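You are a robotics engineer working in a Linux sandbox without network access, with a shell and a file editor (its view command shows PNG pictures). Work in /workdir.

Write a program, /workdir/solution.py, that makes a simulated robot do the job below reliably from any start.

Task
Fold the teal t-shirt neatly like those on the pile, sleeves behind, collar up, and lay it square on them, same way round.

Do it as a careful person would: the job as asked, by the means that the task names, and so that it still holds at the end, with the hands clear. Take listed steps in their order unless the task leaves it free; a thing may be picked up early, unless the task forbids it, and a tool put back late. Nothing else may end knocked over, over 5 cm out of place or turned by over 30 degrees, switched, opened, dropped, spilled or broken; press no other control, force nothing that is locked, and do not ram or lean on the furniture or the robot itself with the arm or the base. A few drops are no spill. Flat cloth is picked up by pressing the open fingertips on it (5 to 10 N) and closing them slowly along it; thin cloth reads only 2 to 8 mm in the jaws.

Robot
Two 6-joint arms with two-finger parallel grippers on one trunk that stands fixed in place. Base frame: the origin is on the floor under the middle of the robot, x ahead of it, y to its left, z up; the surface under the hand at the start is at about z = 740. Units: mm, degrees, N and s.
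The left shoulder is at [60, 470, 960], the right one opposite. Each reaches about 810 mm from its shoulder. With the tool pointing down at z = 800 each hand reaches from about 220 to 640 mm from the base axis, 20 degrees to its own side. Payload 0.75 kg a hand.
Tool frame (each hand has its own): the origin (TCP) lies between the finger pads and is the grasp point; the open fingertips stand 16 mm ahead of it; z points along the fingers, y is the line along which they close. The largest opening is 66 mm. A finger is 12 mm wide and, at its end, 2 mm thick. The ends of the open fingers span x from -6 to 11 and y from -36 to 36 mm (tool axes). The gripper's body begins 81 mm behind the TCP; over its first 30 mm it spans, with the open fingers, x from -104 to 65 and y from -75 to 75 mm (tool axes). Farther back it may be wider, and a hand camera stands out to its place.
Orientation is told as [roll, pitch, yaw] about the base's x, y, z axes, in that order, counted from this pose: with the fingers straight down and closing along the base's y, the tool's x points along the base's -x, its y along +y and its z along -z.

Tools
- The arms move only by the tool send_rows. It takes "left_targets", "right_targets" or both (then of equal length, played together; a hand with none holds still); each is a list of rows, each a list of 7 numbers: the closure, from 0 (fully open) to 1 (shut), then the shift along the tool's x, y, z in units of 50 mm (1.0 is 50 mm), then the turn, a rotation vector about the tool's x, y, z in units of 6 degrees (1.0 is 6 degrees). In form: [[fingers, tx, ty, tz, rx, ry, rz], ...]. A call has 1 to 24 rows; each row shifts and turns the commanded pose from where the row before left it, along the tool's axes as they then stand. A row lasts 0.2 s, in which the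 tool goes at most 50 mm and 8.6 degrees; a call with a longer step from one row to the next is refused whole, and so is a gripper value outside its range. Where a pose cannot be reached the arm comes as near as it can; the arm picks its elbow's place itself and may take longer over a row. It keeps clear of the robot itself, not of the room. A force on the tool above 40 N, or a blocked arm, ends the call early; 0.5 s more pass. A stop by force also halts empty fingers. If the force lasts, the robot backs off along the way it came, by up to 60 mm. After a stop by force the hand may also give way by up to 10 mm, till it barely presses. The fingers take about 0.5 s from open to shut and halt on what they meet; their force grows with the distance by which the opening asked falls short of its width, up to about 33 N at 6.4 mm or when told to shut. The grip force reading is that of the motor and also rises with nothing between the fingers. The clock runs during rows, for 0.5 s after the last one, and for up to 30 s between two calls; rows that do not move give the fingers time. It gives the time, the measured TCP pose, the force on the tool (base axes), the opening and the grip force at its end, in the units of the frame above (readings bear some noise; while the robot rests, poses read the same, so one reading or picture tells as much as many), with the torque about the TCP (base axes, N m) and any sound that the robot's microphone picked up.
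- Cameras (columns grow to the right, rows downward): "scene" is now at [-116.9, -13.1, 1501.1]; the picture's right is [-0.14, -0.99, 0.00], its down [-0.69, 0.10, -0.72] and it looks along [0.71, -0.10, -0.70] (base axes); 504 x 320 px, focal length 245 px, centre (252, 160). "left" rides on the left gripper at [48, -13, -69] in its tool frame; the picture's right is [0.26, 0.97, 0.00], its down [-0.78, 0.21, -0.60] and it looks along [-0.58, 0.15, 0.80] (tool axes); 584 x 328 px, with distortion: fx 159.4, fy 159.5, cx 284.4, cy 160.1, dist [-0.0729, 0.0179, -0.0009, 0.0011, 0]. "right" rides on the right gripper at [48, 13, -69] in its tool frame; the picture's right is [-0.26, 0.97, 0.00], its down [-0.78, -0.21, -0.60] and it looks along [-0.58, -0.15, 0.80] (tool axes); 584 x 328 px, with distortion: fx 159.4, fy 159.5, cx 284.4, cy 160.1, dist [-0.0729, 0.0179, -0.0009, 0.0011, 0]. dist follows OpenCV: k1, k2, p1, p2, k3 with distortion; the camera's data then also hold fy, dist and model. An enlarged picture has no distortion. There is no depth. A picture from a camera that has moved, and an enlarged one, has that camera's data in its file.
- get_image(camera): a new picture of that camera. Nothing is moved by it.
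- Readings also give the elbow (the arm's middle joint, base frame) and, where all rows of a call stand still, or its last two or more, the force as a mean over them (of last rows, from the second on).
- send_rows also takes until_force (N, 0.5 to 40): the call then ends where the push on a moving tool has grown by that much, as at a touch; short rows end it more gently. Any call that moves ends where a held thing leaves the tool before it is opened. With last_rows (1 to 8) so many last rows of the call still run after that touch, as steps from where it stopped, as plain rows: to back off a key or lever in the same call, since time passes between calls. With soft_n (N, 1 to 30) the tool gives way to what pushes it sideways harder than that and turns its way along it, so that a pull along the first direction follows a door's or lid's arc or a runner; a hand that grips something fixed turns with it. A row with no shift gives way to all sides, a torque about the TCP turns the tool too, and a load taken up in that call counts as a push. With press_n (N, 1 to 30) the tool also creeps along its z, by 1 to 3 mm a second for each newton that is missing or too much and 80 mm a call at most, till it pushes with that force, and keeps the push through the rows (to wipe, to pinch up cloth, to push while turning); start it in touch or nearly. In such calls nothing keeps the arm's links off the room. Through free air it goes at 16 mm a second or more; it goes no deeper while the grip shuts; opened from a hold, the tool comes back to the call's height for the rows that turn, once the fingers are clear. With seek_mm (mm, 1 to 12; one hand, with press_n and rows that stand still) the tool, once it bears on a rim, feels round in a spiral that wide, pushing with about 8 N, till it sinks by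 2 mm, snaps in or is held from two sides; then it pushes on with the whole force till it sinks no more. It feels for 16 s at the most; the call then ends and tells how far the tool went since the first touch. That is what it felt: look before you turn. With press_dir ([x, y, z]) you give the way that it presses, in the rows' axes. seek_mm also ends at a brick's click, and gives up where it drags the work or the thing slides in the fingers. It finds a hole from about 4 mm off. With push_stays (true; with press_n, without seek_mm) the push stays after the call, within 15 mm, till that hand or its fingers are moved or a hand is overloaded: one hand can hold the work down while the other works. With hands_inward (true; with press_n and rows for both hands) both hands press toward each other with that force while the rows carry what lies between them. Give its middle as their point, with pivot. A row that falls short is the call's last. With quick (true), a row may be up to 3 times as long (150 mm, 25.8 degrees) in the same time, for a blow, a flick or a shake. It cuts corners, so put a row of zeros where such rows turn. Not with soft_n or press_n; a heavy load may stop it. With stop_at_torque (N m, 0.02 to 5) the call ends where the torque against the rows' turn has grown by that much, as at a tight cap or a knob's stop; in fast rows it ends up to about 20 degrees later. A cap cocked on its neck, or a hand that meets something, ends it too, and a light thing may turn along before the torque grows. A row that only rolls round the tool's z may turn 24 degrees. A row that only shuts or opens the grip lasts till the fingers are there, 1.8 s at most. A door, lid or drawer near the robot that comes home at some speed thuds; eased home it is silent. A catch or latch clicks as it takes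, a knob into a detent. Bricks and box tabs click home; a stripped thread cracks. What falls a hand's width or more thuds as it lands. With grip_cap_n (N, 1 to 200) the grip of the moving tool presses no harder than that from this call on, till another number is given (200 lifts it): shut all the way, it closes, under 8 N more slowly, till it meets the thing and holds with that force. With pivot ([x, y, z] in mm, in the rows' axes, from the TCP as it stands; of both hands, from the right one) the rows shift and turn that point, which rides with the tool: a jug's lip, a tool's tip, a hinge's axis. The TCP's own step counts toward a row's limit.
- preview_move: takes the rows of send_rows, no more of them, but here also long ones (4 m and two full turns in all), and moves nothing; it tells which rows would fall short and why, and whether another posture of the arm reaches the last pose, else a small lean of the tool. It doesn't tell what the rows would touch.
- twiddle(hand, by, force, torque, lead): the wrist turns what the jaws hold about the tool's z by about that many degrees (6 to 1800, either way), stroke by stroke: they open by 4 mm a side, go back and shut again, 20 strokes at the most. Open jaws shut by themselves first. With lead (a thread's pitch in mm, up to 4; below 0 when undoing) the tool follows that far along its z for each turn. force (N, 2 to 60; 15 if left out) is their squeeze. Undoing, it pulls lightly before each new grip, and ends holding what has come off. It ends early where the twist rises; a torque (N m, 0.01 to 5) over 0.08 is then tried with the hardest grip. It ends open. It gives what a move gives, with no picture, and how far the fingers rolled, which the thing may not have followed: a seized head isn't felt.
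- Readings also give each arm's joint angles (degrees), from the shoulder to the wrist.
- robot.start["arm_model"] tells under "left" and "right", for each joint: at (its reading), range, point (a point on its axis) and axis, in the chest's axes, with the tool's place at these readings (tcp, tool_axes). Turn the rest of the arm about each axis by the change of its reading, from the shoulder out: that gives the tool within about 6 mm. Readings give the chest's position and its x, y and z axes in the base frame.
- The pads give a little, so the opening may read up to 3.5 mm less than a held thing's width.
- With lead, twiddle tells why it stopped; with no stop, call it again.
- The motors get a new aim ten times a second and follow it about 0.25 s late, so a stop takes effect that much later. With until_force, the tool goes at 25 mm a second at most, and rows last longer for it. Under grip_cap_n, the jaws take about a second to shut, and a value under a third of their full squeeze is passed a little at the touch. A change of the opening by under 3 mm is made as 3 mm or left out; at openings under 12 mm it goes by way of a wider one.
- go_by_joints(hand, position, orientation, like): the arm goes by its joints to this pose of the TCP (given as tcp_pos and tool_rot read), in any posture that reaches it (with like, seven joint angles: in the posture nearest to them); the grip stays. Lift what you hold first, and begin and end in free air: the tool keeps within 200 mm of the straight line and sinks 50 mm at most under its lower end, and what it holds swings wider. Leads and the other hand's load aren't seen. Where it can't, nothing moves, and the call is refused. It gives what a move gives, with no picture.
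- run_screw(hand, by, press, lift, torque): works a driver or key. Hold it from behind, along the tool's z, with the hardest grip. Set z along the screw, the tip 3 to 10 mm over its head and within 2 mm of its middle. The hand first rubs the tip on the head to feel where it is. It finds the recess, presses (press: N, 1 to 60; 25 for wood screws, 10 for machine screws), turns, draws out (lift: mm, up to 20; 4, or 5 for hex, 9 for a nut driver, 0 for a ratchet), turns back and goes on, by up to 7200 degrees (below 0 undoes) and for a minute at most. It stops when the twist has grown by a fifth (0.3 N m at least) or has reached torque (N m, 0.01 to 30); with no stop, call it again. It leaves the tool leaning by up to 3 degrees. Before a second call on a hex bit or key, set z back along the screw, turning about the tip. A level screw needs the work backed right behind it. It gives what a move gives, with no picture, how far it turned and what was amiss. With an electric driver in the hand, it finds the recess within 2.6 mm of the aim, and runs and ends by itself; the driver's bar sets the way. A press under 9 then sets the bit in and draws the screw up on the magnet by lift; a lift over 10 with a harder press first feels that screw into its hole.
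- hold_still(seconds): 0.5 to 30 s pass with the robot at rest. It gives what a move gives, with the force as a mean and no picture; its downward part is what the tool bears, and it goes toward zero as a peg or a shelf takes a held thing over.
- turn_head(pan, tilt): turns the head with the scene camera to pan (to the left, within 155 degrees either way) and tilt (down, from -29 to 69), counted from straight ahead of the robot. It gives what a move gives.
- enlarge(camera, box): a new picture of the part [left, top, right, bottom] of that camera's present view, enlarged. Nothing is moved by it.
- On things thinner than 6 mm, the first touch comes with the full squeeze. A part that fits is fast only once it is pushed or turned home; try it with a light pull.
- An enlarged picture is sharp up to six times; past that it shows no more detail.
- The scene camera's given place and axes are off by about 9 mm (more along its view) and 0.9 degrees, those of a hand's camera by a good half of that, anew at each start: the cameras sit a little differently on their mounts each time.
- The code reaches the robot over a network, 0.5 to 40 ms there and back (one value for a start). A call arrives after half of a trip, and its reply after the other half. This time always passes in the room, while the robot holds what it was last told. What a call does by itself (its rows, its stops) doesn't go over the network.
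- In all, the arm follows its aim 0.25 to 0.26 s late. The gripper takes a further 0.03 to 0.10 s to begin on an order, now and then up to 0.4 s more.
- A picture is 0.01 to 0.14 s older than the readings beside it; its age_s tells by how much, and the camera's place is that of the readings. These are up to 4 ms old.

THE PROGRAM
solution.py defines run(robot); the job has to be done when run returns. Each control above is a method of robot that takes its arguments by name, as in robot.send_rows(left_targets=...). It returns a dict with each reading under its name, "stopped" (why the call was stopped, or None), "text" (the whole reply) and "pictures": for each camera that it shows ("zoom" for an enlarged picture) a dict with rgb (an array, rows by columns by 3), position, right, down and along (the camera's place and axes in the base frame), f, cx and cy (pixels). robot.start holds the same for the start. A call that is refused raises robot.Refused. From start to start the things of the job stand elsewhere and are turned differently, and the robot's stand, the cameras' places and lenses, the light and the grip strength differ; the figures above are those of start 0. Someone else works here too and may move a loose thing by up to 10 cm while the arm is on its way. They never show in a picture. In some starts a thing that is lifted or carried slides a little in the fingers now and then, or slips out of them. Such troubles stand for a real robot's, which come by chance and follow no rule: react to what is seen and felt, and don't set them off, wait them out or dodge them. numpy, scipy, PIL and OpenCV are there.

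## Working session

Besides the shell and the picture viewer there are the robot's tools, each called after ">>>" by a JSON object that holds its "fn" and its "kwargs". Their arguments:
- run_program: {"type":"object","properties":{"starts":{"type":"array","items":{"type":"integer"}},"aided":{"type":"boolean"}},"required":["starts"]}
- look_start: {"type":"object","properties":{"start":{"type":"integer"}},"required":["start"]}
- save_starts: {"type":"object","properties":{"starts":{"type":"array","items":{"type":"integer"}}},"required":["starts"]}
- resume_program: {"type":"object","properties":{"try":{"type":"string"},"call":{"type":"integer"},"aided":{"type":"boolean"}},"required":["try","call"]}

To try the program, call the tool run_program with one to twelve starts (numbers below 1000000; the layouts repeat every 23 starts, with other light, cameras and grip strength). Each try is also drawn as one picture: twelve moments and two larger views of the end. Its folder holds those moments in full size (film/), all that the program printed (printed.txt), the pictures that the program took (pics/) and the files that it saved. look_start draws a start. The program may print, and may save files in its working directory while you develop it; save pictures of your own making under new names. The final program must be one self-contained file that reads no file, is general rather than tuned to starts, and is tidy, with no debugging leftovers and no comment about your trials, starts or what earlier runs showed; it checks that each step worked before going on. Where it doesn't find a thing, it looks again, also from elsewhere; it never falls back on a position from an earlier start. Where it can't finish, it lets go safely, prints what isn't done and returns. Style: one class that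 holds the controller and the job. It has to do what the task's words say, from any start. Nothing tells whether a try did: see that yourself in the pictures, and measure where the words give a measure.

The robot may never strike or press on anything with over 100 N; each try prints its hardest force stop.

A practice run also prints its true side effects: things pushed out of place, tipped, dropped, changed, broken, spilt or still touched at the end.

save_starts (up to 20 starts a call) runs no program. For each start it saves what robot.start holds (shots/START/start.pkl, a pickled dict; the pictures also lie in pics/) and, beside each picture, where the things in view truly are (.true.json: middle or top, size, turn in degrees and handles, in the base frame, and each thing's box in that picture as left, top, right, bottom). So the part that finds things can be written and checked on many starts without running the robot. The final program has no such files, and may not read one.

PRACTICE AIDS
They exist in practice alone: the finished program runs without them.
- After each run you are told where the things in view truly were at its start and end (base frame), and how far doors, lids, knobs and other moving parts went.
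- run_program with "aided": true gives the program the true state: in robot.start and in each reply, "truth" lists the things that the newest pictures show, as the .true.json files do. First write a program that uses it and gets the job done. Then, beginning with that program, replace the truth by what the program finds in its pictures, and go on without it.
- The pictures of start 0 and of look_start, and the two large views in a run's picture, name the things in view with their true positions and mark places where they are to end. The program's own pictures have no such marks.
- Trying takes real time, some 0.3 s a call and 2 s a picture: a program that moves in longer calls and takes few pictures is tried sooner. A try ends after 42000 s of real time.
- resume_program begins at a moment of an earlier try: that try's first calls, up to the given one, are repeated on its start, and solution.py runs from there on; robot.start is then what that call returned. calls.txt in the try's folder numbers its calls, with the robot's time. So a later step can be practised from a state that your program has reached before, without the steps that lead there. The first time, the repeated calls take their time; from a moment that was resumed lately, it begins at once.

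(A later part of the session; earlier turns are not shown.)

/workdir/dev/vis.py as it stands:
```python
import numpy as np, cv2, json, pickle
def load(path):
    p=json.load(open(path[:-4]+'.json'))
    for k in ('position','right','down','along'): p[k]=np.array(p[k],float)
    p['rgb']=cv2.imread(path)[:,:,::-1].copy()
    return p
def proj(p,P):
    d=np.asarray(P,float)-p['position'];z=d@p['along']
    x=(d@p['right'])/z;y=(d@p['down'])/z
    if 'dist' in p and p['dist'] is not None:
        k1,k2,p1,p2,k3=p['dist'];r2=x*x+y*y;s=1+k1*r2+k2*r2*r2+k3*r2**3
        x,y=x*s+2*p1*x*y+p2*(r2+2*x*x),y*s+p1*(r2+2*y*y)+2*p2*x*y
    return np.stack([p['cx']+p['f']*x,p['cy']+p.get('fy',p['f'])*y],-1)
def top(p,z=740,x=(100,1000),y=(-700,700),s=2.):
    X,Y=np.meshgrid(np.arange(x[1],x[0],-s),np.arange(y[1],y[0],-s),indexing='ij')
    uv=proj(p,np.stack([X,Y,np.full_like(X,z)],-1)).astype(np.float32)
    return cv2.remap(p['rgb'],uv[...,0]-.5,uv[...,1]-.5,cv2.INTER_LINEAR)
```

View /workdir/pics/a.png

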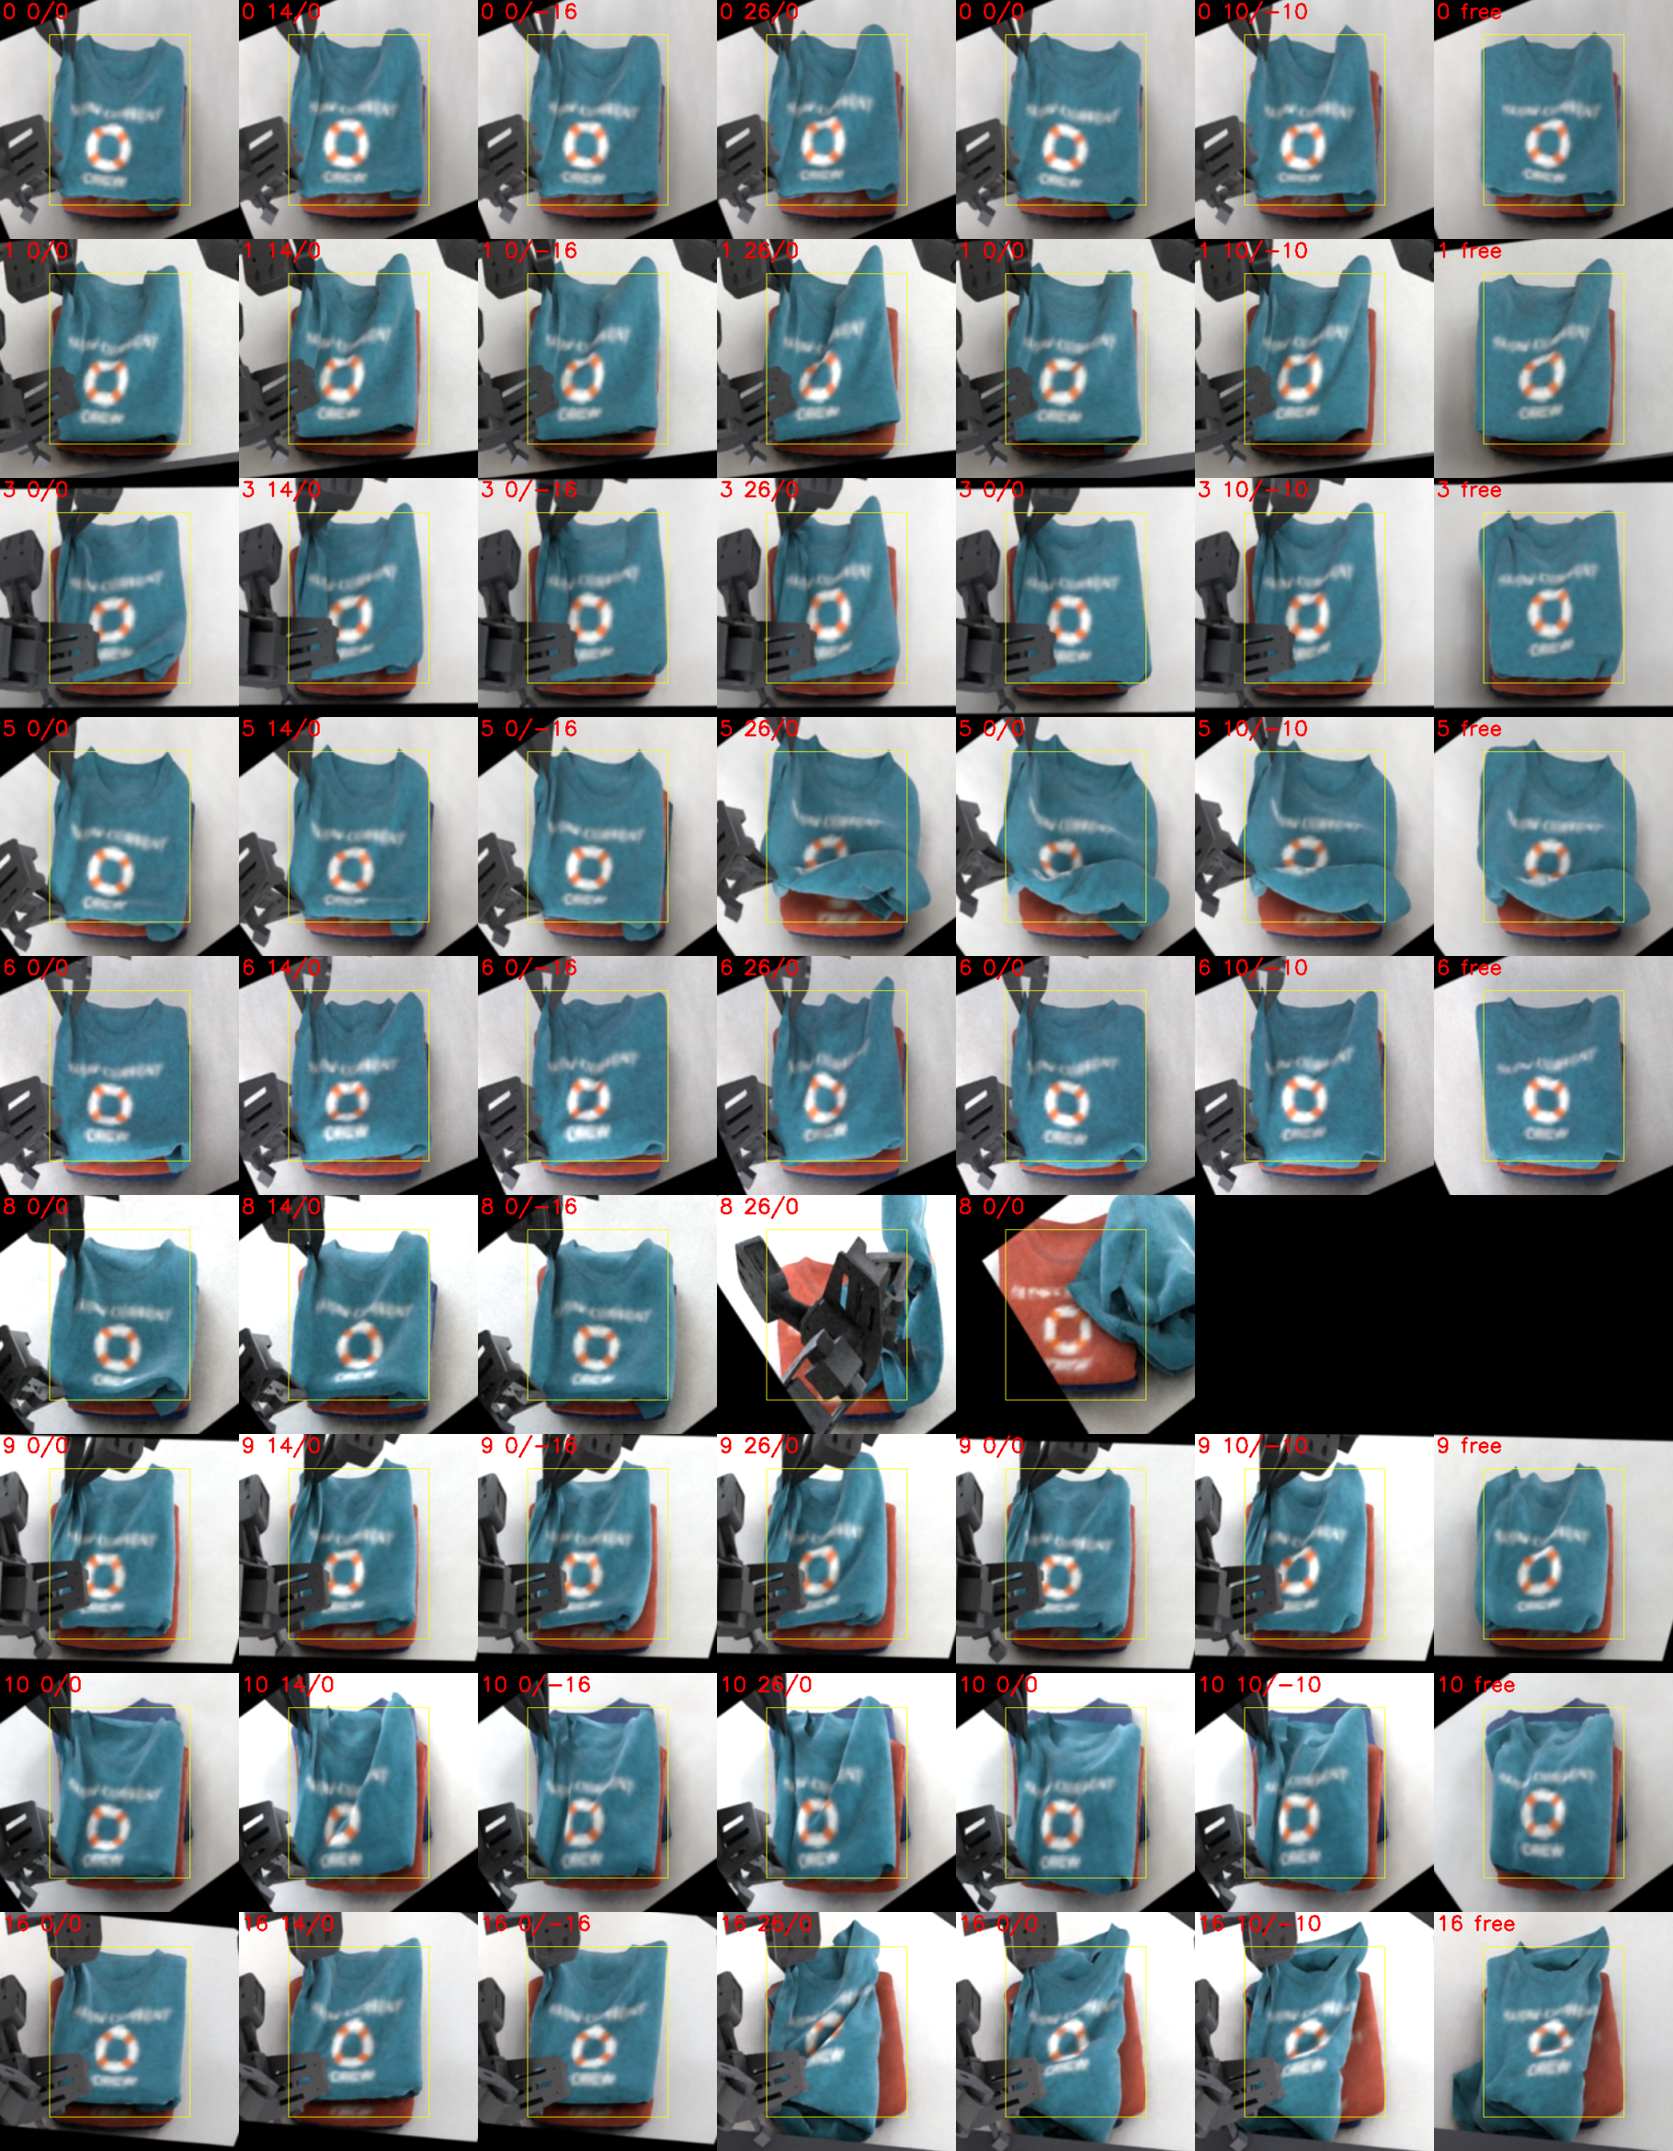

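```bash
cd /workdir && sed -n 74,80p runs/034_start4/log.txt | cut -c1-220; echo; sed -n 76,92p runs/034_start13/log.txt | cut -c1-220; echo; sed -n 53,62p runs/034_start1/log.txt | cut -c1-260; echo; grep -A22 "test 0/-16" runs/034_start5/log.txt | cut -c1-220; echo;  grep -A22 "test 0/-16" runs/034_start16/log.txt | cut -c1-220
```

```text
[137s 1032r] pile [513.4, -230.3] -49.1 [220.0, 185.3] {'centre': [519.0, -232.0, 771.0], 'yaw': -139.0} {'centre': [518.0, -241.0, 750.0], 'yaw': -141.0}
[137s 1032r] test 0/0 [0.5, 0.0]
[145s 1149r] STOP  ['right hand out of reach, approached as far as the arm can: row 7 (row 7: the arm is stretched; short by 15.0 mm and 1.0 degrees)']
[145s 1149r] carried | l [641, 0, 1064] err [0, 0, 0] F [-5, 4, -1] w 5.6 g 22 | r [744, -124, 1084] err [0, 0, 0] F [-2, 0, 0] w 6.8 g 10
[152s 1267r] carried | l [524, 171, 758] err [4, -5, 4] F [-3, 2, 2] w 5.3 g 22 | r [528, 9, 758] err [8, -5, 4] F [-3, -2, 1] w 6.5 g 10
[164s 1381r] look 6 area 49067 print 5385 {'centre': [464.0, 84.0, 755.0], 'corners': [[541.0, 177.0, 749.0], [334.0, 141.0, 748.0], [289.0, 59.0, 746.0], [545.0, -13.0, 746.0]], 'top_z': 788.0, 'own_corners': [[501.0, -
[164s 1382r] fit [451.0, 94.9, -74.4, -73.0] mean 12.199999809265137 [26, 18, 5, 11, 0, -1, -7, -3, 0, 13, 27] [21, 2, 5, -14, -25, -14, 0, -2, 6, 5, 17] [35, 35]

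[137s 1112r] test 0/0 [0.6, 0.0]
[144s 1221r] STOP  ['right hand out of reach, approached as far as the arm can: row 5 (row 5: the arm is stretched; short by 8.0 mm and 0.0 degrees)']
[144s 1221r] carried | l [647, -10, 1065] err [0, 0, 0] F [-4, 5, -3] w 6.2 g 8 | r [750, -132, 1081] err [0, 0, 0] F [-4, 0, -1] w 6.7 g 6
[150s 1307r] carried | l [561, -113, 931] err [5, -6, 9] F [1, -1, 0] w 6.2 g 7 | r [665, -230, 924] err [3, -5, 2] F [-7, -2, -2] w 6.2 g 6
[152s 1346r] carried | l [486, -176, 926] err [5, -3, -1] F [-4, 5, 0] w 6.2 g 8 | r [589, -297, 914] err [1, -6, -13] F [0, 1, -1] w 6.2 g 5
[154s 1399r] carried | l [382, -268, 921] err [0, -6, -2] F [-5, 4, 1] w 6.2 g 6 | r [493, -387, 939] err [5, -7, 4] F [0, 0, 0] w 6.0 g 4
[157s 1466r] carried | l [527, -141, 808] err [5, -6, 2] F [-4, 6, 2] w 4.8 g 21 | r [632, -263, 807] err [3, -9, 3] F [-5, -3, 0] w 4.6 g 21
[157s 1468r] look 6 area 35817 print 3002 {'centre': [527.0, -248.0, 797.0], 'corners': [[510.0, -130.0, 823.0], [402.0, -229.0, 812.0], [532.0, -392.0, 786.0], [647.0, -281.0, 816.0]], 'top_z': 836.0, 'own_corners': [[6
[157s 1468r] packet [521.7, -243.5] -52.1 {'centre': [526.0, -252.0, 771.0], 'yaw': -138.0} {'centre': [526.0, -262.0, 750.0], 'yaw': -140.0}
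[157s 1468r] inhold [[-7.6, 2.7], [7.5, 0.4]] 28.700000762939453
[157s 1468r] test 14/0 [0.6, 0.0]
[166s 1634r] carried | l [663, -34, 1064] err [2, -5, -13] F [-1, 1, 0] w 4.6 g 21 | r [767, -152, 1077] err [-1, -5, 0] F [-3, -1, 0] w 4.6 g 22
[171s 1709r] carried | l [564, -125, 936] err [-1, -8, 0] F [-4, 3, 0] w 4.6 g 22 | r [673, -239, 919] err [2, -4, -3] F [-4, 0, -1] w 4.6 g 21
[174s 1742r] carried | l [495, -188, 926] err [4, -5, -1] F [-2, 6, 0] w 4.6 g 21 | r [600, -306, 922] err [3, -4, -8] F [7, 4, 1] w 4.6 g 21
[176s 1783r] STOP  ['left hand out of reach, approached as far as the arm can: row 10 (row 10: joint 2 at its end (1 is at the shoulder); short by 14.0 mm and 6.0 degrees)']
[176s 1783r] carried | l [406, -266, 964] err [0, 0, 0] F [-3, 2, 2] w 4.6 g 21 | r [502, -393, 973] err [0, 0, 0] F [5, 2, -1] w 4.4 g 21
[178s 1812r] STOP  ['left hand out of reach, approached as far as the arm can: row 8 (row 8: the arm is stretched; short by 42.0 mm and 0.0 degrees)']

[108s 879r] pile [321.3, -270.2] -13.1 [220.4, 178.2] None None
[108s 880r] push [300.5, -359.3] [316.4, -291.1] 76.9 76.9 [339.5, -192.3] -13.1
[113s 883r] near | l [301, 639, 1028] err [1, -1, -6] F [2, 1, 0] w 27.9 g 0 | r [291, -396, 753] err [0, -1, 1] F [0, 0, 2] w 66.0 g 0
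[114s 884r] pressed | l [301, 639, 1028] err [1, -1, -6] F [2, 1, 0] w 27.9 g 0 | r [292, -396, 749] err [1, -2, 2] F [1, 0, 2] w 66.0 g 0
[116s 885r] STOP stopped in row 5 (right hand): the force on the tool passed its limit at 42 N (the readings are from after the []
[116s 885r] pushing | l [301, 639, 1028] err [1, -1, -6] F [1, 0, -1] w 27.9 g 0 | r [297, -371, 747] err [0, 0, 0] F [3, 2, -1] w 65.7 g 0
[118s 888r] pushing | l [301, 639, 1028] err [1, -1, -6] F [1, 0, 1] w 27.9 g 0 | r [315, -300, 754] err [-2, -13, 8] F [-3, -3, 3] w 66.0 g 0
[118s 889r] pushing | l [301, 639, 1028] err [1, -1, -6] F [0, 0, 1] w 27.9 g 0 | r [317, -286, 755] err [-3, -13, 0] F [-2, -3, 3] w 66.0 g 0
[118s 889r] pushed | l [301, 639, 1028] err [1, -1, -6] F [0, 0, 1] w 27.9 g 0 | r [317, -286, 755] err [-3, -13, 0] F [-2, -3, 3] w 66.0 g 0
[123s 895r] pile [337.2, -188.9] -7.0 [221.2, 178.5] None None

[185s 1723r] test 0/-16 [-0.3, 0.0]
[189s 1783r] carried | l [515, 15, 1070] err [6, -2, -27] F [5, -3, 0] w 4.8 g 33 | r [639, -82, 1081] err [-12, 7, -20] F [-4, -2, -1] w 3.1 g 33
[192s 1817r] carried | l [433, -86, 932] err [1, 1, -9] F [1, -2, 1] w 4.8 g 34 | r [563, -192, 935] err [-10, 1, -15] F [-5, -1, -1] w 3.1 g 33
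[194s 1836r] carried | l [375, -164, 911] err [3, 4, -17] F [-1, 2, 0] w 4.8 g 33 | r [508, -272, 933] err [-6, 1, -17] F [2, 3, 1] w 3.1 g 33
[197s 1875r] carried | l [297, -271, 910] err [5, 3, -21] F [-1, 3, 1] w 4.8 g 33 | r [427, -380, 933] err [-7, -1, -14] F [2, 1, 0] w 3.1 g 33
[200s 1918r] carried | l [404, -119, 796] err [-1, 4, -29] F [5, -7, -1] w 4.8 g 33 | r [535, -229, 798] err [-12, -1, -19] F [3, 3, 0] w 3.1 g 33
[200s 1920r] look 8 area 37938 print 4309 {'centre': [426.0, -229.0, 795.0], 'corners': [[398.0, -111.0, 812.0], [288.0, -226.0, 792.0], [460.0, -360.0, 793.0], [561.0, -243.0, 798.0]], 'top_z': 823.0, 'own_corners': [[5
[200s 1920r] packet [422.5, -232.9] -42.0 {'centre': [435.0, -239.0, 771.0], 'yaw': -127.0} {'centre': [438.0, -245.0, 750.0], 'yaw': -128.0}
[200s 1920r] inhold [[-25.8, 2.5], [3.7, 1.2]] 17.100000381469727
[200s 1920r] test 26/0 [-0.3, 0.0]
[204s 2001r] STOP  ['right hand out of reach, approached as far as the arm can: row 16 (row 16: the arm would meet the other arm; short by 3.0 mm and 7.0 degrees)']
[205s 2033r] carried | l [495, -60, 1053] err [0, 0, 0] F [9, -10, -4] w 4.6 g 33 | r [605, -162, 1000] err [0, 0, 0] F [-1, 10, 6] w 3.4 g 33
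[210s 2122r] carried | l [468, -109, 950] err [5, 2, 28] F [-2, 1, -1] w 4.6 g 33 | r [590, -226, 925] err [7, -25, 3] F [-7, 0, 0] w 3.1 g 33
[211s 2162r] carried | l [406, -189, 955] err [3, 2, 28] F [4, -3, -1] w 4.6 g 33 | r [530, -308, 930] err [6, -27, 3] F [-8, 0, 0] w 3.1 g 33
[214s 2213r] carried | l [331, -295, 953] err [7, 2, 31] F [2, -3, 0] w 4.6 g 32 | r [446, -409, 928] err [2, -21, 6] F [-1, 1, 2] w 3.1 g 32
[217s 2283r] carried | l [421, -133, 823] err [5, -3, 19] F [0, -1, -1] w 4.4 g 33 | r [546, -250, 806] err [10, -29, 2] F [-5, 0, 1] w 3.1 g 34
[217s 2287r] look 9 area 39847 print 2095 {'centre': [426.0, -244.0, 800.0], 'corners': [[416.0, -125.0, 838.0], [295.0, -281.0, 786.0], [444.0, -372.0, 778.0], [575.0, -263.0, 804.0]], 'top_z': 844.0, 'own_corners': [[5
[217s 2287r] packet [427.7, -260.2] -45.3 {'centre': [435.0, -239.0, 771.0], 'yaw': -127.0} {'centre': [438.0, -245.0, 750.0], 'yaw': -128.0}
[217s 2287r] inhold [[4.5, -30.2], [26.0, 7.7]] 29.399999618530273
[217s 2287r] test 0/0 [-0.3, 0.0]
[221s 2357r] carried | l [520, 15, 1085] err [0, 6, 8] F [6, -5, -2] w 4.4 g 33 | r [645, -99, 1076] err [5, -18, -1] F [-8, 1, 0] w 3.1 g 33
[224s 2412r] carried | l [446, -93, 952] err [3, 3, 30] F [3, -2, -1] w 4.4 g 33 | r [571, -205, 915] err [8, -20, -8] F [4, 5, 0] w 3.1 g 33
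[226s 2436r] carried | l [390, -168, 951] err [7, 7, 24] F [-3, 4, -1] w 4.4 g 33 | r [511, -292, 938] err [8, -27, 3] F [-8, 0, -1] w 3.1 g 33

[170s 1562r] test 0/-16 [0.3, 0.0]
[173s 1616r] carried | l [224, 80, 1080] err [-1, -4, -10] F [0, -3, 1] w 2.9 g 30 | r [391, 98, 1077] err [-7, -4, -19] F [-4, -5, -2] w 3.8 g 30
[175s 1649r] carried | l [239, -38, 912] err [2, 6, -12] F [1, 3, 0] w 2.9 g 29 | r [407, -31, 937] err [-4, -5, -12] F [-1, -2, -1] w 3.6 g 30
[176s 1671r] carried | l [250, -138, 916] err [2, 7, -15] F [0, 4, 0] w 2.9 g 30 | r [414, -126, 927] err [-8, 0, -20] F [5, 5, 0] w 3.6 g 30
[179s 1720r] carried | l [266, -273, 914] err [4, 3, -14] F [1, 1, 0] w 2.9 g 30 | r [430, -260, 945] err [-5, -1, -5] F [0, 0, 2] w 3.5 g 30
[182s 1759r] carried | l [240, -86, 800] err [-2, 2, -19] F [1, -5, -1] w 2.8 g 30 | r [408, -80, 800] err [-7, -9, -10] F [-4, -5, 0] w 3.5 g 30
[182s 1762r] look 8 area 30681 print 4030 {'centre': [347.0, -152.0, 795.0], 'corners': [[459.0, -88.0, 787.0], [235.0, -80.0, 801.0], [251.0, -231.0, 800.0], [460.0, -236.0, 803.0]], 'top_z': 818.0, 'own_corners': [[444
[182s 1762r] packet [350.0, -152.4] 1.3 {'centre': [338.0, -154.0, 771.0], 'yaw': -85.0} {'centre': [351.0, -156.0, 750.0], 'yaw': -87.0}
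[182s 1762r] inhold [[17.4, 1.7], [6.2, -3.5]] 20.299999237060547
[182s 1762r] test 26/0 [0.3, 0.0]
[185s 1806r] carried | l [250, 84, 1084] err [-1, -3, -11] F [1, -3, 0] w 2.8 g 30 | r [420, 101, 1075] err [-3, -4, -12] F [-1, 1, 2] w 3.4 g 30
[187s 1826r] carried | l [264, -34, 921] err [0, 8, -12] F [-1, 3, 1] w 2.8 g 30 | r [429, -27, 922] err [-8, -3, -12] F [-4, -3, 0] w 3.4 g 30
[189s 1840r] carried | l [276, -135, 923] err [2, 7, -16] F [-2, 5, 0] w 2.8 g 30 | r [440, -124, 918] err [-8, -1, -21] F [5, 4, 0] w 3.4 g 30
[192s 1881r] carried | l [289, -271, 918] err [1, 3, -20] F [-2, 6, 1] w 2.8 g 30 | r [455, -258, 936] err [-5, -2, -7] F [1, 2, 0] w 3.4 g 30
[195s 1926r] carried | l [243, -83, 804] err [1, 5, -20] F [1, -4, -2] w 2.8 g 30 | r [409, -81, 801] err [-7, -10, -11] F [-3, -4, 1] w 3.4 g 31
[195s 1929r] look 9 area 29613 print 552 {'centre': [324.0, -145.0, 797.0], 'corners': [[460.0, -89.0, 797.0], [216.0, -90.0, 788.0], [202.0, -212.0, 788.0], [478.0, -201.0, 789.0]], 'top_z': 833.0, 'own_corners': [[288.
[195s 1929r] packet [334.8, -139.3] 5.9 {'centre': [340.0, -164.0, 771.0], 'yaw': -76.0} {'centre': [351.0, -156.0, 750.0], 'yaw': -87.0}
[195s 1929r] inhold [[-33.5, 36.3], [33.2, -4.2]] 60.5
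[195s 1929r] test 0/0 [0.3, 0.0]
[198s 2007r] carried | l [224, 81, 1087] err [-1, -4, -11] F [0, -2, 1] w 2.8 g 30 | r [390, 100, 1071] err [-8, -2, -17] F [-4, -3, -1] w 3.4 g 30
[201s 2042r] carried | l [238, -37, 920] err [0, 7, -12] F [0, 3, 1] w 2.8 g 29 | r [406, -32, 927] err [-5, -5, -12] F [-4, -4, -2] w 3.4 g 30
[202s 2072r] carried | l [250, -139, 924] err [1, 5, -15] F [0, 4, -1] w 2.8 g 30 | r [416, -132, 929] err [-5, -6, -10] F [-4, -4, -1] w 3.4 g 30
[205s 2140r] carried | l [264, -274, 923] err [2, 3, -14] F [1, 0, 0] w 2.7 g 30 | r [430, -260, 927] err [-5, -2, -6] F [0, 1, 1] w 3.2 g 30
```

```bash
cd /workdir && cat dev/tfin.py; python dev/tfin.py 033; cat dev/mock2.py
```

```text
import sys,re,ast,glob,numpy as np
def tr(l): return [ast.literal_eval(m) for m in re.findall(r"\{[^}]*\}",l)]
for d in sorted(glob.glob(f'/workdir/runs/{sys.argv[1]}_start*'),key=lambda s:int(s.split('start')[1])):
    red=None; name=''
    for l in open(d+'/log.txt'):
        if '] pile' in l:
            m=re.search(r'\] pile (\[.*?\]) (\S+)',l); est=(np.array(ast.literal_eval(m[1])),float(m[2]))
            if tr(l) and 'yaw' in tr(l)[0]: red=tr(l)[0]
        if '] test' in l: name=l.split()[3]
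        if '] look' in l and tr(l): T=tr(l)[0]
        if '] packet' in l and red and (len(sys.argv)<3 or name in sys.argv[2:]):
            a=np.radians(red['yaw']+90); F=np.array([[np.cos(a),np.sin(a)],[-np.sin(a),np.cos(a)]]); g=lambda p:np.r_[F@(np.array(p[:2])-red['centre'][:2]),p[2]].round().astype(int).tolist()
            C=sorted([g(c) for c in T['corners']],key=lambda c:(c[0]>0,c[1]>0))
            print(d.split('start')[1].ljust(2),name.ljust(7),'est',g([*est[0],0])[:2],'corners',C,'own',[g(c)[:2] for c in T['own_corners']],'neck',g(T['neck']),'top',T['top_z'])
0  lay     est [-2, 2] corners [[-128, -77, 795], [-100, 94, 811], [90, -81, 790], [104, 79, 798]] own [[111, 49], [50, 10], [-9, 57], [29, -38]] neck [103, 4, 786] top 823.0
0  lay     est [-2, 2] corners [[-120, -77, 799], [-93, 92, 816], [98, -82, 789], [109, 78, 796]] own [[115, 48], [53, 13], [-5, 59], [38, -38]] neck [111, 4, 787] top 823.0
0  lay     est [-2, 2] corners [[-111, -77, 804], [-89, 89, 815], [106, -85, 794], [133, 52, 796]] own [[120, 43], [64, 7], [13, 57], [39, -45]] neck [116, 5, 787] top 820.0
0  lay     est [-2, 2] corners [[-111, -77, 804], [-86, 94, 796], [106, -88, 792], [117, 84, 785]] own [[119, 42], [64, 7], [14, 58], [39, -45]] neck [117, 2, 785] top 816.0
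0  lay     est [-2, 2] corners [[-87, -91, 797], [-41, -256, 804], [102, -17, 784], [161, -178, 792]] own [[121, -55], [85, -109], [18, -83], [83, -167]] neck [135, -92, 785] top 816.0
1  lay     est [-1, -1] corners [[-91, -81, 798], [-102, 88, 816], [115, -80, 793], [118, 66, 806]] own [[90, 2], [103, -31], [25, 43], [28, -39]] neck [120, 2, 782] top 825.0
1  lay     est [-1, -1] corners [[-92, -83, 797], [-93, 101, 811], [115, -81, 789], [101, 96, 802]] own [[86, 2], [102, -31], [24, 43], [28, -38]] neck [120, 2, 782] top 819.0
1  lay     est [-1, -1] corners [[-98, -155, 797], [-87, 28, 811], [109, -168, 789], [106, 11, 801]] own [[86, -82], [99, -117], [26, -38], [24, -119]] neck [119, -85, 782] top 819.0
3  lay     est [-3, 0] corners [[-96, -85, 796], [-114, 74, 803], [112, -76, 792], [107, 76, 793]] own [[110, 60], [75, 8], [23, 58], [21, -38]] neck [112, 17, 785] top 826.0
3  lay     est [-3, 0] corners [[-95, -86, 796], [-103, 82, 801], [117, -74, 796], [102, 103, 782]] own [[111, 61], [75, 8], [24, 58], [21, -38]] neck [114, 14, 784] top 821.0
3  lay     est [-3, 0] corners [[-103, -77, 801], [-33, -230, 796], [160, -140, 796], [79, 19, 781]] own [[104, -16], [90, -79], [24, -52], [58, -142]] neck [124, -59, 784] top 821.0
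4  lay     est [-4, -4] corners [[-77, -79, 802], [-93, 68, 816], [126, -83, 794], [117, 80, 798]] own [[124, 63], [90, 3], [45, 48], [42, -37]] neck [128, 8, 790] top 833.0
4  lay     est [-4, -4] corners [[-97, -89, 800], [-110, 68, 809], [104, -97, 793], [103, 75, 792]] own [[105, 57], [78, -16], [41, 33], [32, -40]] neck [114, 9, 787] top 831.0
4  lay     est [-4, -4] corners [[-97, -90, 799], [-109, 72, 804], [104, -97, 793], [97, 95, 781]] own [[102, 52], [78, -17], [41, 33], [31, -39]] neck [113, 9, 783] top 820.0
4  lay     est [-4, -4] corners [[-102, -109, 795], [-9, -241, 799], [168, -146, 792], [63, 16, 780]] own [[91, -18], [104, -89], [47, -65], [75, -132]] neck [122, -49, 784] top 820.0
5  lay     est [-6, -1] corners [[-120, -81, 805], [-106, 86, 815], [87, -90, 798], [108, 73, 807]] own [[95, 31], [64, -7], [-16, 40], [35, -26]] neck [103, -12, 788] top 822.0
5  lay     est [-6, -1] corners [[-107, -84, 797], [-96, 82, 814], [100, -89, 796], [115, 70, 795]] own [[102, 33], [71, -7], [-3, 45], [50, -30]] neck [115, -11, 790] top 822.0
5  lay     est [-6, -1] corners [[-107, -84, 797], [-88, 88, 804], [100, -91, 795], [112, 85, 780]] own [[103, 32], [71, -7], [-3, 45], [49, -30]] neck [116, -14, 787] top 821.0
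5  lay     est [-6, -1] corners [[-58, -180, 803], [78, -34, 780], [55, -311, 796], [200, -129, 794]] own [[110, -76], [118, -126], [31, -147], [121, -158]] neck [153, -97, 788] top 821.0
6  lay     est [-3, 0] corners [[-104, -94, 809], [-107, 77, 806], [101, -99, 794], [107, 80, 795]] own [[112, 50], [87, -32], [23, 29], [54, -37]] neck [115, 8, 781] top 826.0
6  lay     est [-3, 0] corners [[-104, -94, 809], [-102, 82, 802], [101, -100, 791], [101, 98, 790]] own [[111, 49], [87, -32], [23, 29], [54, -37]] neck [115, 8, 781] top 817.0
6  lay     est [-3, 0] corners [[-67, -194, 802], [91, -66, 790], [29, -341, 809], [204, -231, 791]] own [[128, -101], [153, -182], [67, -167], [129, -206]] neck [154, -135, 781] top 817.0
8  lay     est [-9, -2] corners [[-122, -79, 791], [-112, 84, 811], [86, -96, 793], [107, 66, 813]] own [[98, 50], [57, -29], [1, 35], [40, -30]] neck [104, 3, 786] top 829.0
8  lay     est [-9, -2] corners [[-123, -91, 794], [-106, 83, 812], [92, -94, 798], [111, 64, 794]] own [[97, 28], [58, -24], [-11, 23], [38, -44]] neck [107, -8, 783] top 822.0
8  lay     est [-9, -2] corners [[-116, -91, 782], [-86, 76, 820], [103, -84, 784], [130, 77, 804]] own [[109, 16], [35, -7], [-17, 28], [62, -36]] neck [126, 4, 789] top 830.0
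8  lay     est [-9, -2] corners [[-108, -100, 790], [-79, 90, 810], [132, -54, 778], [112, 103, 788]] own [[109, 16], [35, -7], [-18, 27], [62, -36]] neck [124, 2, 785] top 825.0
8  lay     est [-9, -2] corners [[-66, -143, 808], [87, -24, 789], [19, -316, 789], [185, -172, 782]] own [[131, -96], [84, -157], [20, -160], [122, -166]] neck [150, -100, 781] top 822.0
9  lay     est [-2, 1] corners [[-107, -71, 806], [-90, 97, 817], [103, -76, 794], [115, 82, 801]] own [[114, 71], [73, 11], [-1, 68], [25, -22]] neck [109, 3, 789] top 834.0
9  lay     est [-2, 1] corners [[-108, -78, 812], [-94, 92, 811], [103, -77, 797], [111, 71, 791]] own [[110, 61], [72, 8], [-4, 67], [22, -36]] neck [105, -9, 787] top 827.0
9  lay     est [-2, 1] corners [[-103, -82, 815], [-90, 91, 816], [106, -85, 798], [113, 73, 790]] own [[113, 63], [72, -3], [3, 57], [24, -37]] neck [109, -6, 786] top 827.0
9  lay     est [-2, 1] corners [[-103, -84, 813], [-93, 90, 804], [106, -86, 795], [109, 95, 771]] own [[114, 58], [72, -3], [3, 57], [24, -37]] neck [109, -6, 786] top 825.0
9  lay     est [-2, 1] corners [[-93, -21, 804], [-93, -195, 812], [109, -5, 770], [115, -186, 795]] own [[116, -42], [77, -105], [6, -48], [32, -142]] neck [114, -106, 786] top 824.0
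13 lay     est [-9, 2] corners [[-108, -87, 794], [-105, 83, 823], [97, -100, 792], [103, 81, 797]] own [[106, 66], [83, -27], [29, 35], [17, -22]] neck [107, 4, 788] top 830.0
13 lay     est [-9, 2] corners [[-108, -87, 793], [-95, 99, 815], [102, -96, 798], [101, 97, 791]] own [[106, 66], [83, -27], [29, 35], [17, -23]] neck [106, 4, 786] top 821.0
13 lay     est [-9, 2] corners [[-95, -109, 805], [-4, -264, 793], [179, -161, 797], [72, 5, 785]] own [[96, -20], [126, -112], [48, -87], [68, -143]] neck [130, -73, 786] top 819.0
15 lay     est [-7, 5] corners [[-103, -71, 807], [-105, 95, 812], [107, -79, 805], [123, 58, 796]] own [[105, 45], [77, -14], [43, 52], [9, -41]] neck [108, 11, 783] top 820.0
15 lay     est [-7, 5] corners [[-103, -74, 803], [-102, 99, 808], [108, -83, 798], [97, 94, 803]] own [[104, 42], [78, -14], [43, 52], [10, -41]] neck [110, 13, 783] top 813.0
15 lay     est [-7, 5] corners [[-100, -97, 807], [-18, -249, 802], [75, -3, 801], [171, -153, 797]] own [[105, -46], [110, -107], [49, -68], [64, -165]] neck [127, -68, 783] top 812.0
16 lay     est [-2, 0] corners [[-107, -79, 799], [-101, 89, 809], [105, -84, 796], [108, 76, 800]] own [[108, 50], [70, -17], [15, 39], [38, -32]] neck [118, 1, 785] top 822.0
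16 lay     est [-2, 0] corners [[-107, -82, 797], [-96, 94, 803], [106, -88, 792], [106, 85, 800]] own [[108, 49], [70, -18], [15, 39], [39, -32]] neck [119, -1, 784] top 815.0
16 lay     est [-2, 0] corners [[-77, -120, 804], [-6, -279, 796], [107, -34, 800], [185, -188, 792]] own [[125, -66], [123, -142], [46, -116], [101, -170]] neck [157, -105, 784] top 814.0
16 lay     est [-2, 0] corners [[-116, -154, 803], [-28, -306, 796], [51, -48, 810], [153, -195, 792]] own [[81, -79], [85, -154], [7, -138], [67, -185]] neck [117, -115, 784] top 814.0
import sys;sys.path.insert(0,'/workdir/dev')
from mock import *
class Refused(Exception): pass
Mock.Refused=Refused
def go(pile,pics,method,variant=0):
    os.chdir('/tmp'); m=Mock(); f=S.ShirtFolder(m); f.sketch=lambda *a,**k:None
    f.say=lambda t:print('  ',t,*[(np.round(f.aim[h][0]).tolist(),round(np.degrees(np.arccos(min(1,-f.aim[h][1][2,2]))))) for h in S.HANDS],round(f.gap(f.aim))) if t=='carried' and '-v' in sys.argv else None
    f.log=lambda *a:print(f'[{m.t:.0f}]',*[np.round(v).tolist() if isinstance(v,(np.ndarray,float)) else v for v in a][:9]) if a[0] not in ('look','fit') else None
    m.pic=pics[0][0]; f.calibrate=lambda:None; f.pile=pile; f.find_pile=lambda:None; f.overview=m.pic
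    look=f.look; it=iter(pics)
    def nxt(*a,**k):
        m.pic,f.mount,f.white=next(it,pics[-1])[:3]; f.overview=m.pic
        return look(*a,**k)
    f.look=nxt; f.variant=variant; f.park(); print(getattr(f,method)()); print('time',m.t,'calls',m.calls)
if __name__=='__main__':
    L=lambda p:pickle.load(open('/workdir/runs/'+p,'rb'))
    seq=lambda s,*n:[L(f'026_start{s}/look{k:02d}.pkl') for k in n]
    import time;t=time.time()
    go((np.array([342.,-359.]),0.),seq(10,2)+seq(16,10)+seq(16,10)+seq(0,2,3,4,5,5,5)+[L(sorted(glob.glob('/workdir/runs/026_start0/look*'))[-2][14:])],'run'); print(time.time()-t)
```

```bash
cd /workdir && cat dev/mock.py dev/plan.py; grep -h "\] pinch " runs/034_start{4,13,8,5}/log.txt; cat runs/034_start4/calls.txt | sed -n 1,3p | cut -c1-300; ls runs/034_start4
```

```text
import sys;sys.path.insert(0,'/workdir/dev')
from off import *
from vis import load
from scipy.spatial.transform import Rotation as Ro
class Mock:
    def __init__(s):
        s.start=pickle.load(open('/workdir/shots/0/start.pkl','rb')); s.r=dict(s.start); s.t=0; s.calls=0
        s.p={h:(np.array(s.r[h+'_tcp_pos']),Ro.from_euler('xyz',s.r[h+'_tool_rot'],degrees=True).as_matrix()@S.DOWN) for h in S.HANDS}
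    def out(s):
        s.r=dict(s.r); s.r['stopped']=None; s.r['time_s']=s.t; s.calls+=1
        for h,(p,R) in s.p.items():
            s.r[h+'_tcp_pos']=p.tolist(); s.r[h+'_tool_rot']=Ro.from_matrix(R@S.DOWN).as_euler('xyz',degrees=True).tolist()
        return s.r
    def send_rows(s,left_targets=None,right_targets=None,**k):
        for h,rows in zip(S.HANDS,(left_targets,right_targets)):
            if not rows: continue
            assert len(rows)<=24; worst=-99; m=3 if k.get('quick') else 1
            for r in rows:
                r=np.array(r); assert np.linalg.norm(r[1:4])<=1.0001*m and np.linalg.norm(r[4:])*6<=8.6*m and 0<=r[0]<=1,r
                p,R=s.p[h]; p=p+R@r[1:4]*50; R=R@Ro.from_rotvec(np.radians(r[4:]*6)).as_matrix(); s.p[h]=p,R
                worst=max(worst,S.ShirtFolder.strain(h,p+16*R[:,2],R[:,2]))
            if worst>3: print('   overreach',h,round(worst),p.round())
            s.r[h+'_grip_width']=max(3.,66*(1-r[0]))
        s.t+=len(left_targets or right_targets)*.2+.5
        return s.out()
    def go_by_joints(s,hand,position,orientation): s.p[hand]=np.array(position),S.DOWN; s.t+=1; return s.out()
    def hold_still(s,seconds): return s.out()
    def turn_head(s,**k): return s.out()
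    def get_image(s,camera): return {'pictures':{'scene':s.pic}}
    def enlarge(s,camera,box): return {'pictures':{'zoom':s.pic}}
def play(pics,pile=(np.array([420.,-300.]),10.)):
    os.chdir('/tmp'); m=Mock(); f=S.ShirtFolder(m); f.sketch=lambda *a,**k:None
    f.say=lambda t:None
    f.log=lambda *a:print(f'[{m.t:.0f}]',*[np.round(v).tolist() if isinstance(v,(np.ndarray,float)) else v for v in a][:7])
    m.pic=pics[0][0]; f.calibrate=lambda:None; f.find_pile=lambda around=None:pile
    look=f.look; it=iter(pics)
    def nxt(*a,**k):
        m.pic,f.mount,f.white=next(it,pics[-1])[:3]; f.overview=m.pic
        return look(*a,**k)
    f.look=nxt; f.run(); print('time',m.t,'calls',m.calls)
if __name__=='__main__':
    pics=[pickle.load(open('/workdir/runs/018_start0/heap.pkl','rb'))]
    for s,n in ((0,16),(0,33),(5,34),(0,51),(0,66),(0,66)):
        p=load(f'/workdir/runs/010_start{s}/pics/{n:03d}_zoom.png'); pics.append((p,np.zeros(6),np.median(p['rgb'][20:60].reshape(-1,3),0)))
    play(pics)
"""push planner over all pile homes"""
import sys;sys.path.insert(0,'/workdir/dev')
from decide import *
import json
f,sh,T,z=shirt_of('/workdir/runs/026_start0/look05.pkl')
def one(home,tag,show):
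    f.pile=home; f.home=None; f.find_pile=lambda:None; P=[]
    f.push=lambda c,h:P.append((len(c)*5,round(h[0]),round(h[-1])))
    try: f.fetch_pile(sh); ok='ok'
    except RuntimeError as e: ok='FAIL'
    there=f.pile; o=f.out_of_reach(*there); n=len(P); back=f.return_pile(lambda:None)
    if show or ok!='ok' or not back or o>0: print(tag,home[0].round(),round(home[1]),'->',there[0].round(),round(there[1]),'oor',round(float(o)),ok,P[:n],'| back',P[n:],round(float(f.displacement(*f.pile))),back)
    return len(P)
for s in range(20):
    th=json.load(open(glob.glob(f'/workdir/shots/{s}/pics/*scene.true.json')[0]))['things']
    r=[t for t in th if 'folded' in t['name']]; r=max(r,key=lambda t:t['centre'][2])
    one((np.array(r['centre'][:2]),f.wrap(r['yaw']+90)),s,s in (4,8,10,13,17))
rng=np.random.default_rng(0)
N=[one((rng.uniform([320,-420],[545,-175]),rng.uniform(-32,32)),'r',False) for _ in range(150)]
print(np.bincount(N))
[17s 21r] pinch [265.0, 120.0, -65.4, 12.0] [340.0, -44.0, -245.4, 15.0]
[48s 343r] pinch [332.0, 243.0, -2.2, 0.0] [321.0, -42.0, -2.2, 0.0]
[76s 543r] pinch [471.6, 196.5, -89.9, 0.0] [472.1, -84.5, -269.9, 0.0]
[120s 809r] pinch [497.6, 185.1, -101.0, 18.0] [467.1, 28.1, 79.0, 21.0]
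[164s 1383r] pinch [382.0, 163.0, -78.4, 12.0] [419.0, -18.0, -258.4, 15.0]
[191s 1637r] pinch [297.0, 249.0, -41.9, 0.0] [583.0, -8.0, 33.1, 36.0]
[16s 21r] pinch [399.0, 157.0, -83.7, 9.0] [419.0, -24.0, -263.7, 18.0]
[47s 343r] pinch [335.0, 239.0, -3.7, 0.0] [317.0, -39.0, -3.7, 0.0]
[75s 551r] pinch [463.2, 198.1, -88.0, 0.0] [472.7, -79.7, -268.0, 0.0]
[121s 917r] pinch [507.5, 179.1, -99.3, 15.0] [482.1, 23.1, 80.7, 24.0]
[187s 1843r] pinch [514.0, -344.0, -48.0, 0.0]
[219s 2315r] pinch [348.0, 122.0, -32.8, 9.0] [545.0, -5.0, 27.2, 27.0]
[16s 20r] pinch [326.0, 173.0, -54.2, 15.0] [432.0, 26.0, -249.2, 21.0]
[48s 365r] pinch [330.0, 235.0, -2.2, 0.0] [319.0, -53.0, -2.2, 0.0]
[77s 602r] pinch [455.4, 192.4, -88.3, 0.0] [463.7, -88.4, -268.3, 0.0]
[124s 899r] pinch [508.3, 172.1, -101.9, 18.0] [475.0, 14.5, 78.1, 21.0]
[220s 2391r] pinch [525.0, -330.0, -37.8, 0.0]
[247s 2744r] pinch [379.0, 111.0, -30.1, 6.0] [557.0, 8.0, 52.4, 33.0]
[17s 21r] pinch [332.0, 102.0, -55.8, 12.0] [434.0, -48.0, -235.8, 15.0]
[49s 362r] pinch [330.0, 245.0, -2.4, 0.0] [318.0, -41.0, -2.4, 0.0]
[80s 589r] pinch [468.6, 188.0, -90.8, 0.0] [465.0, -89.0, 89.2, 0.0]
[130s 876r] pinch [508.3, 178.5, -101.6, 15.0] [476.8, 24.7, 78.4, 24.0]
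1 3.3 s send_rows
2 4.1 s go_by_joints
3 4.8 s go_by_joints
calls.txt
film
film.png
log.txt
look01.pkl
look02.pkl
look03.pkl
look04.pkl
look05.pkl
look06.pkl
look07.pkl
look08.pkl
pics
printed.txt
solution.py
```

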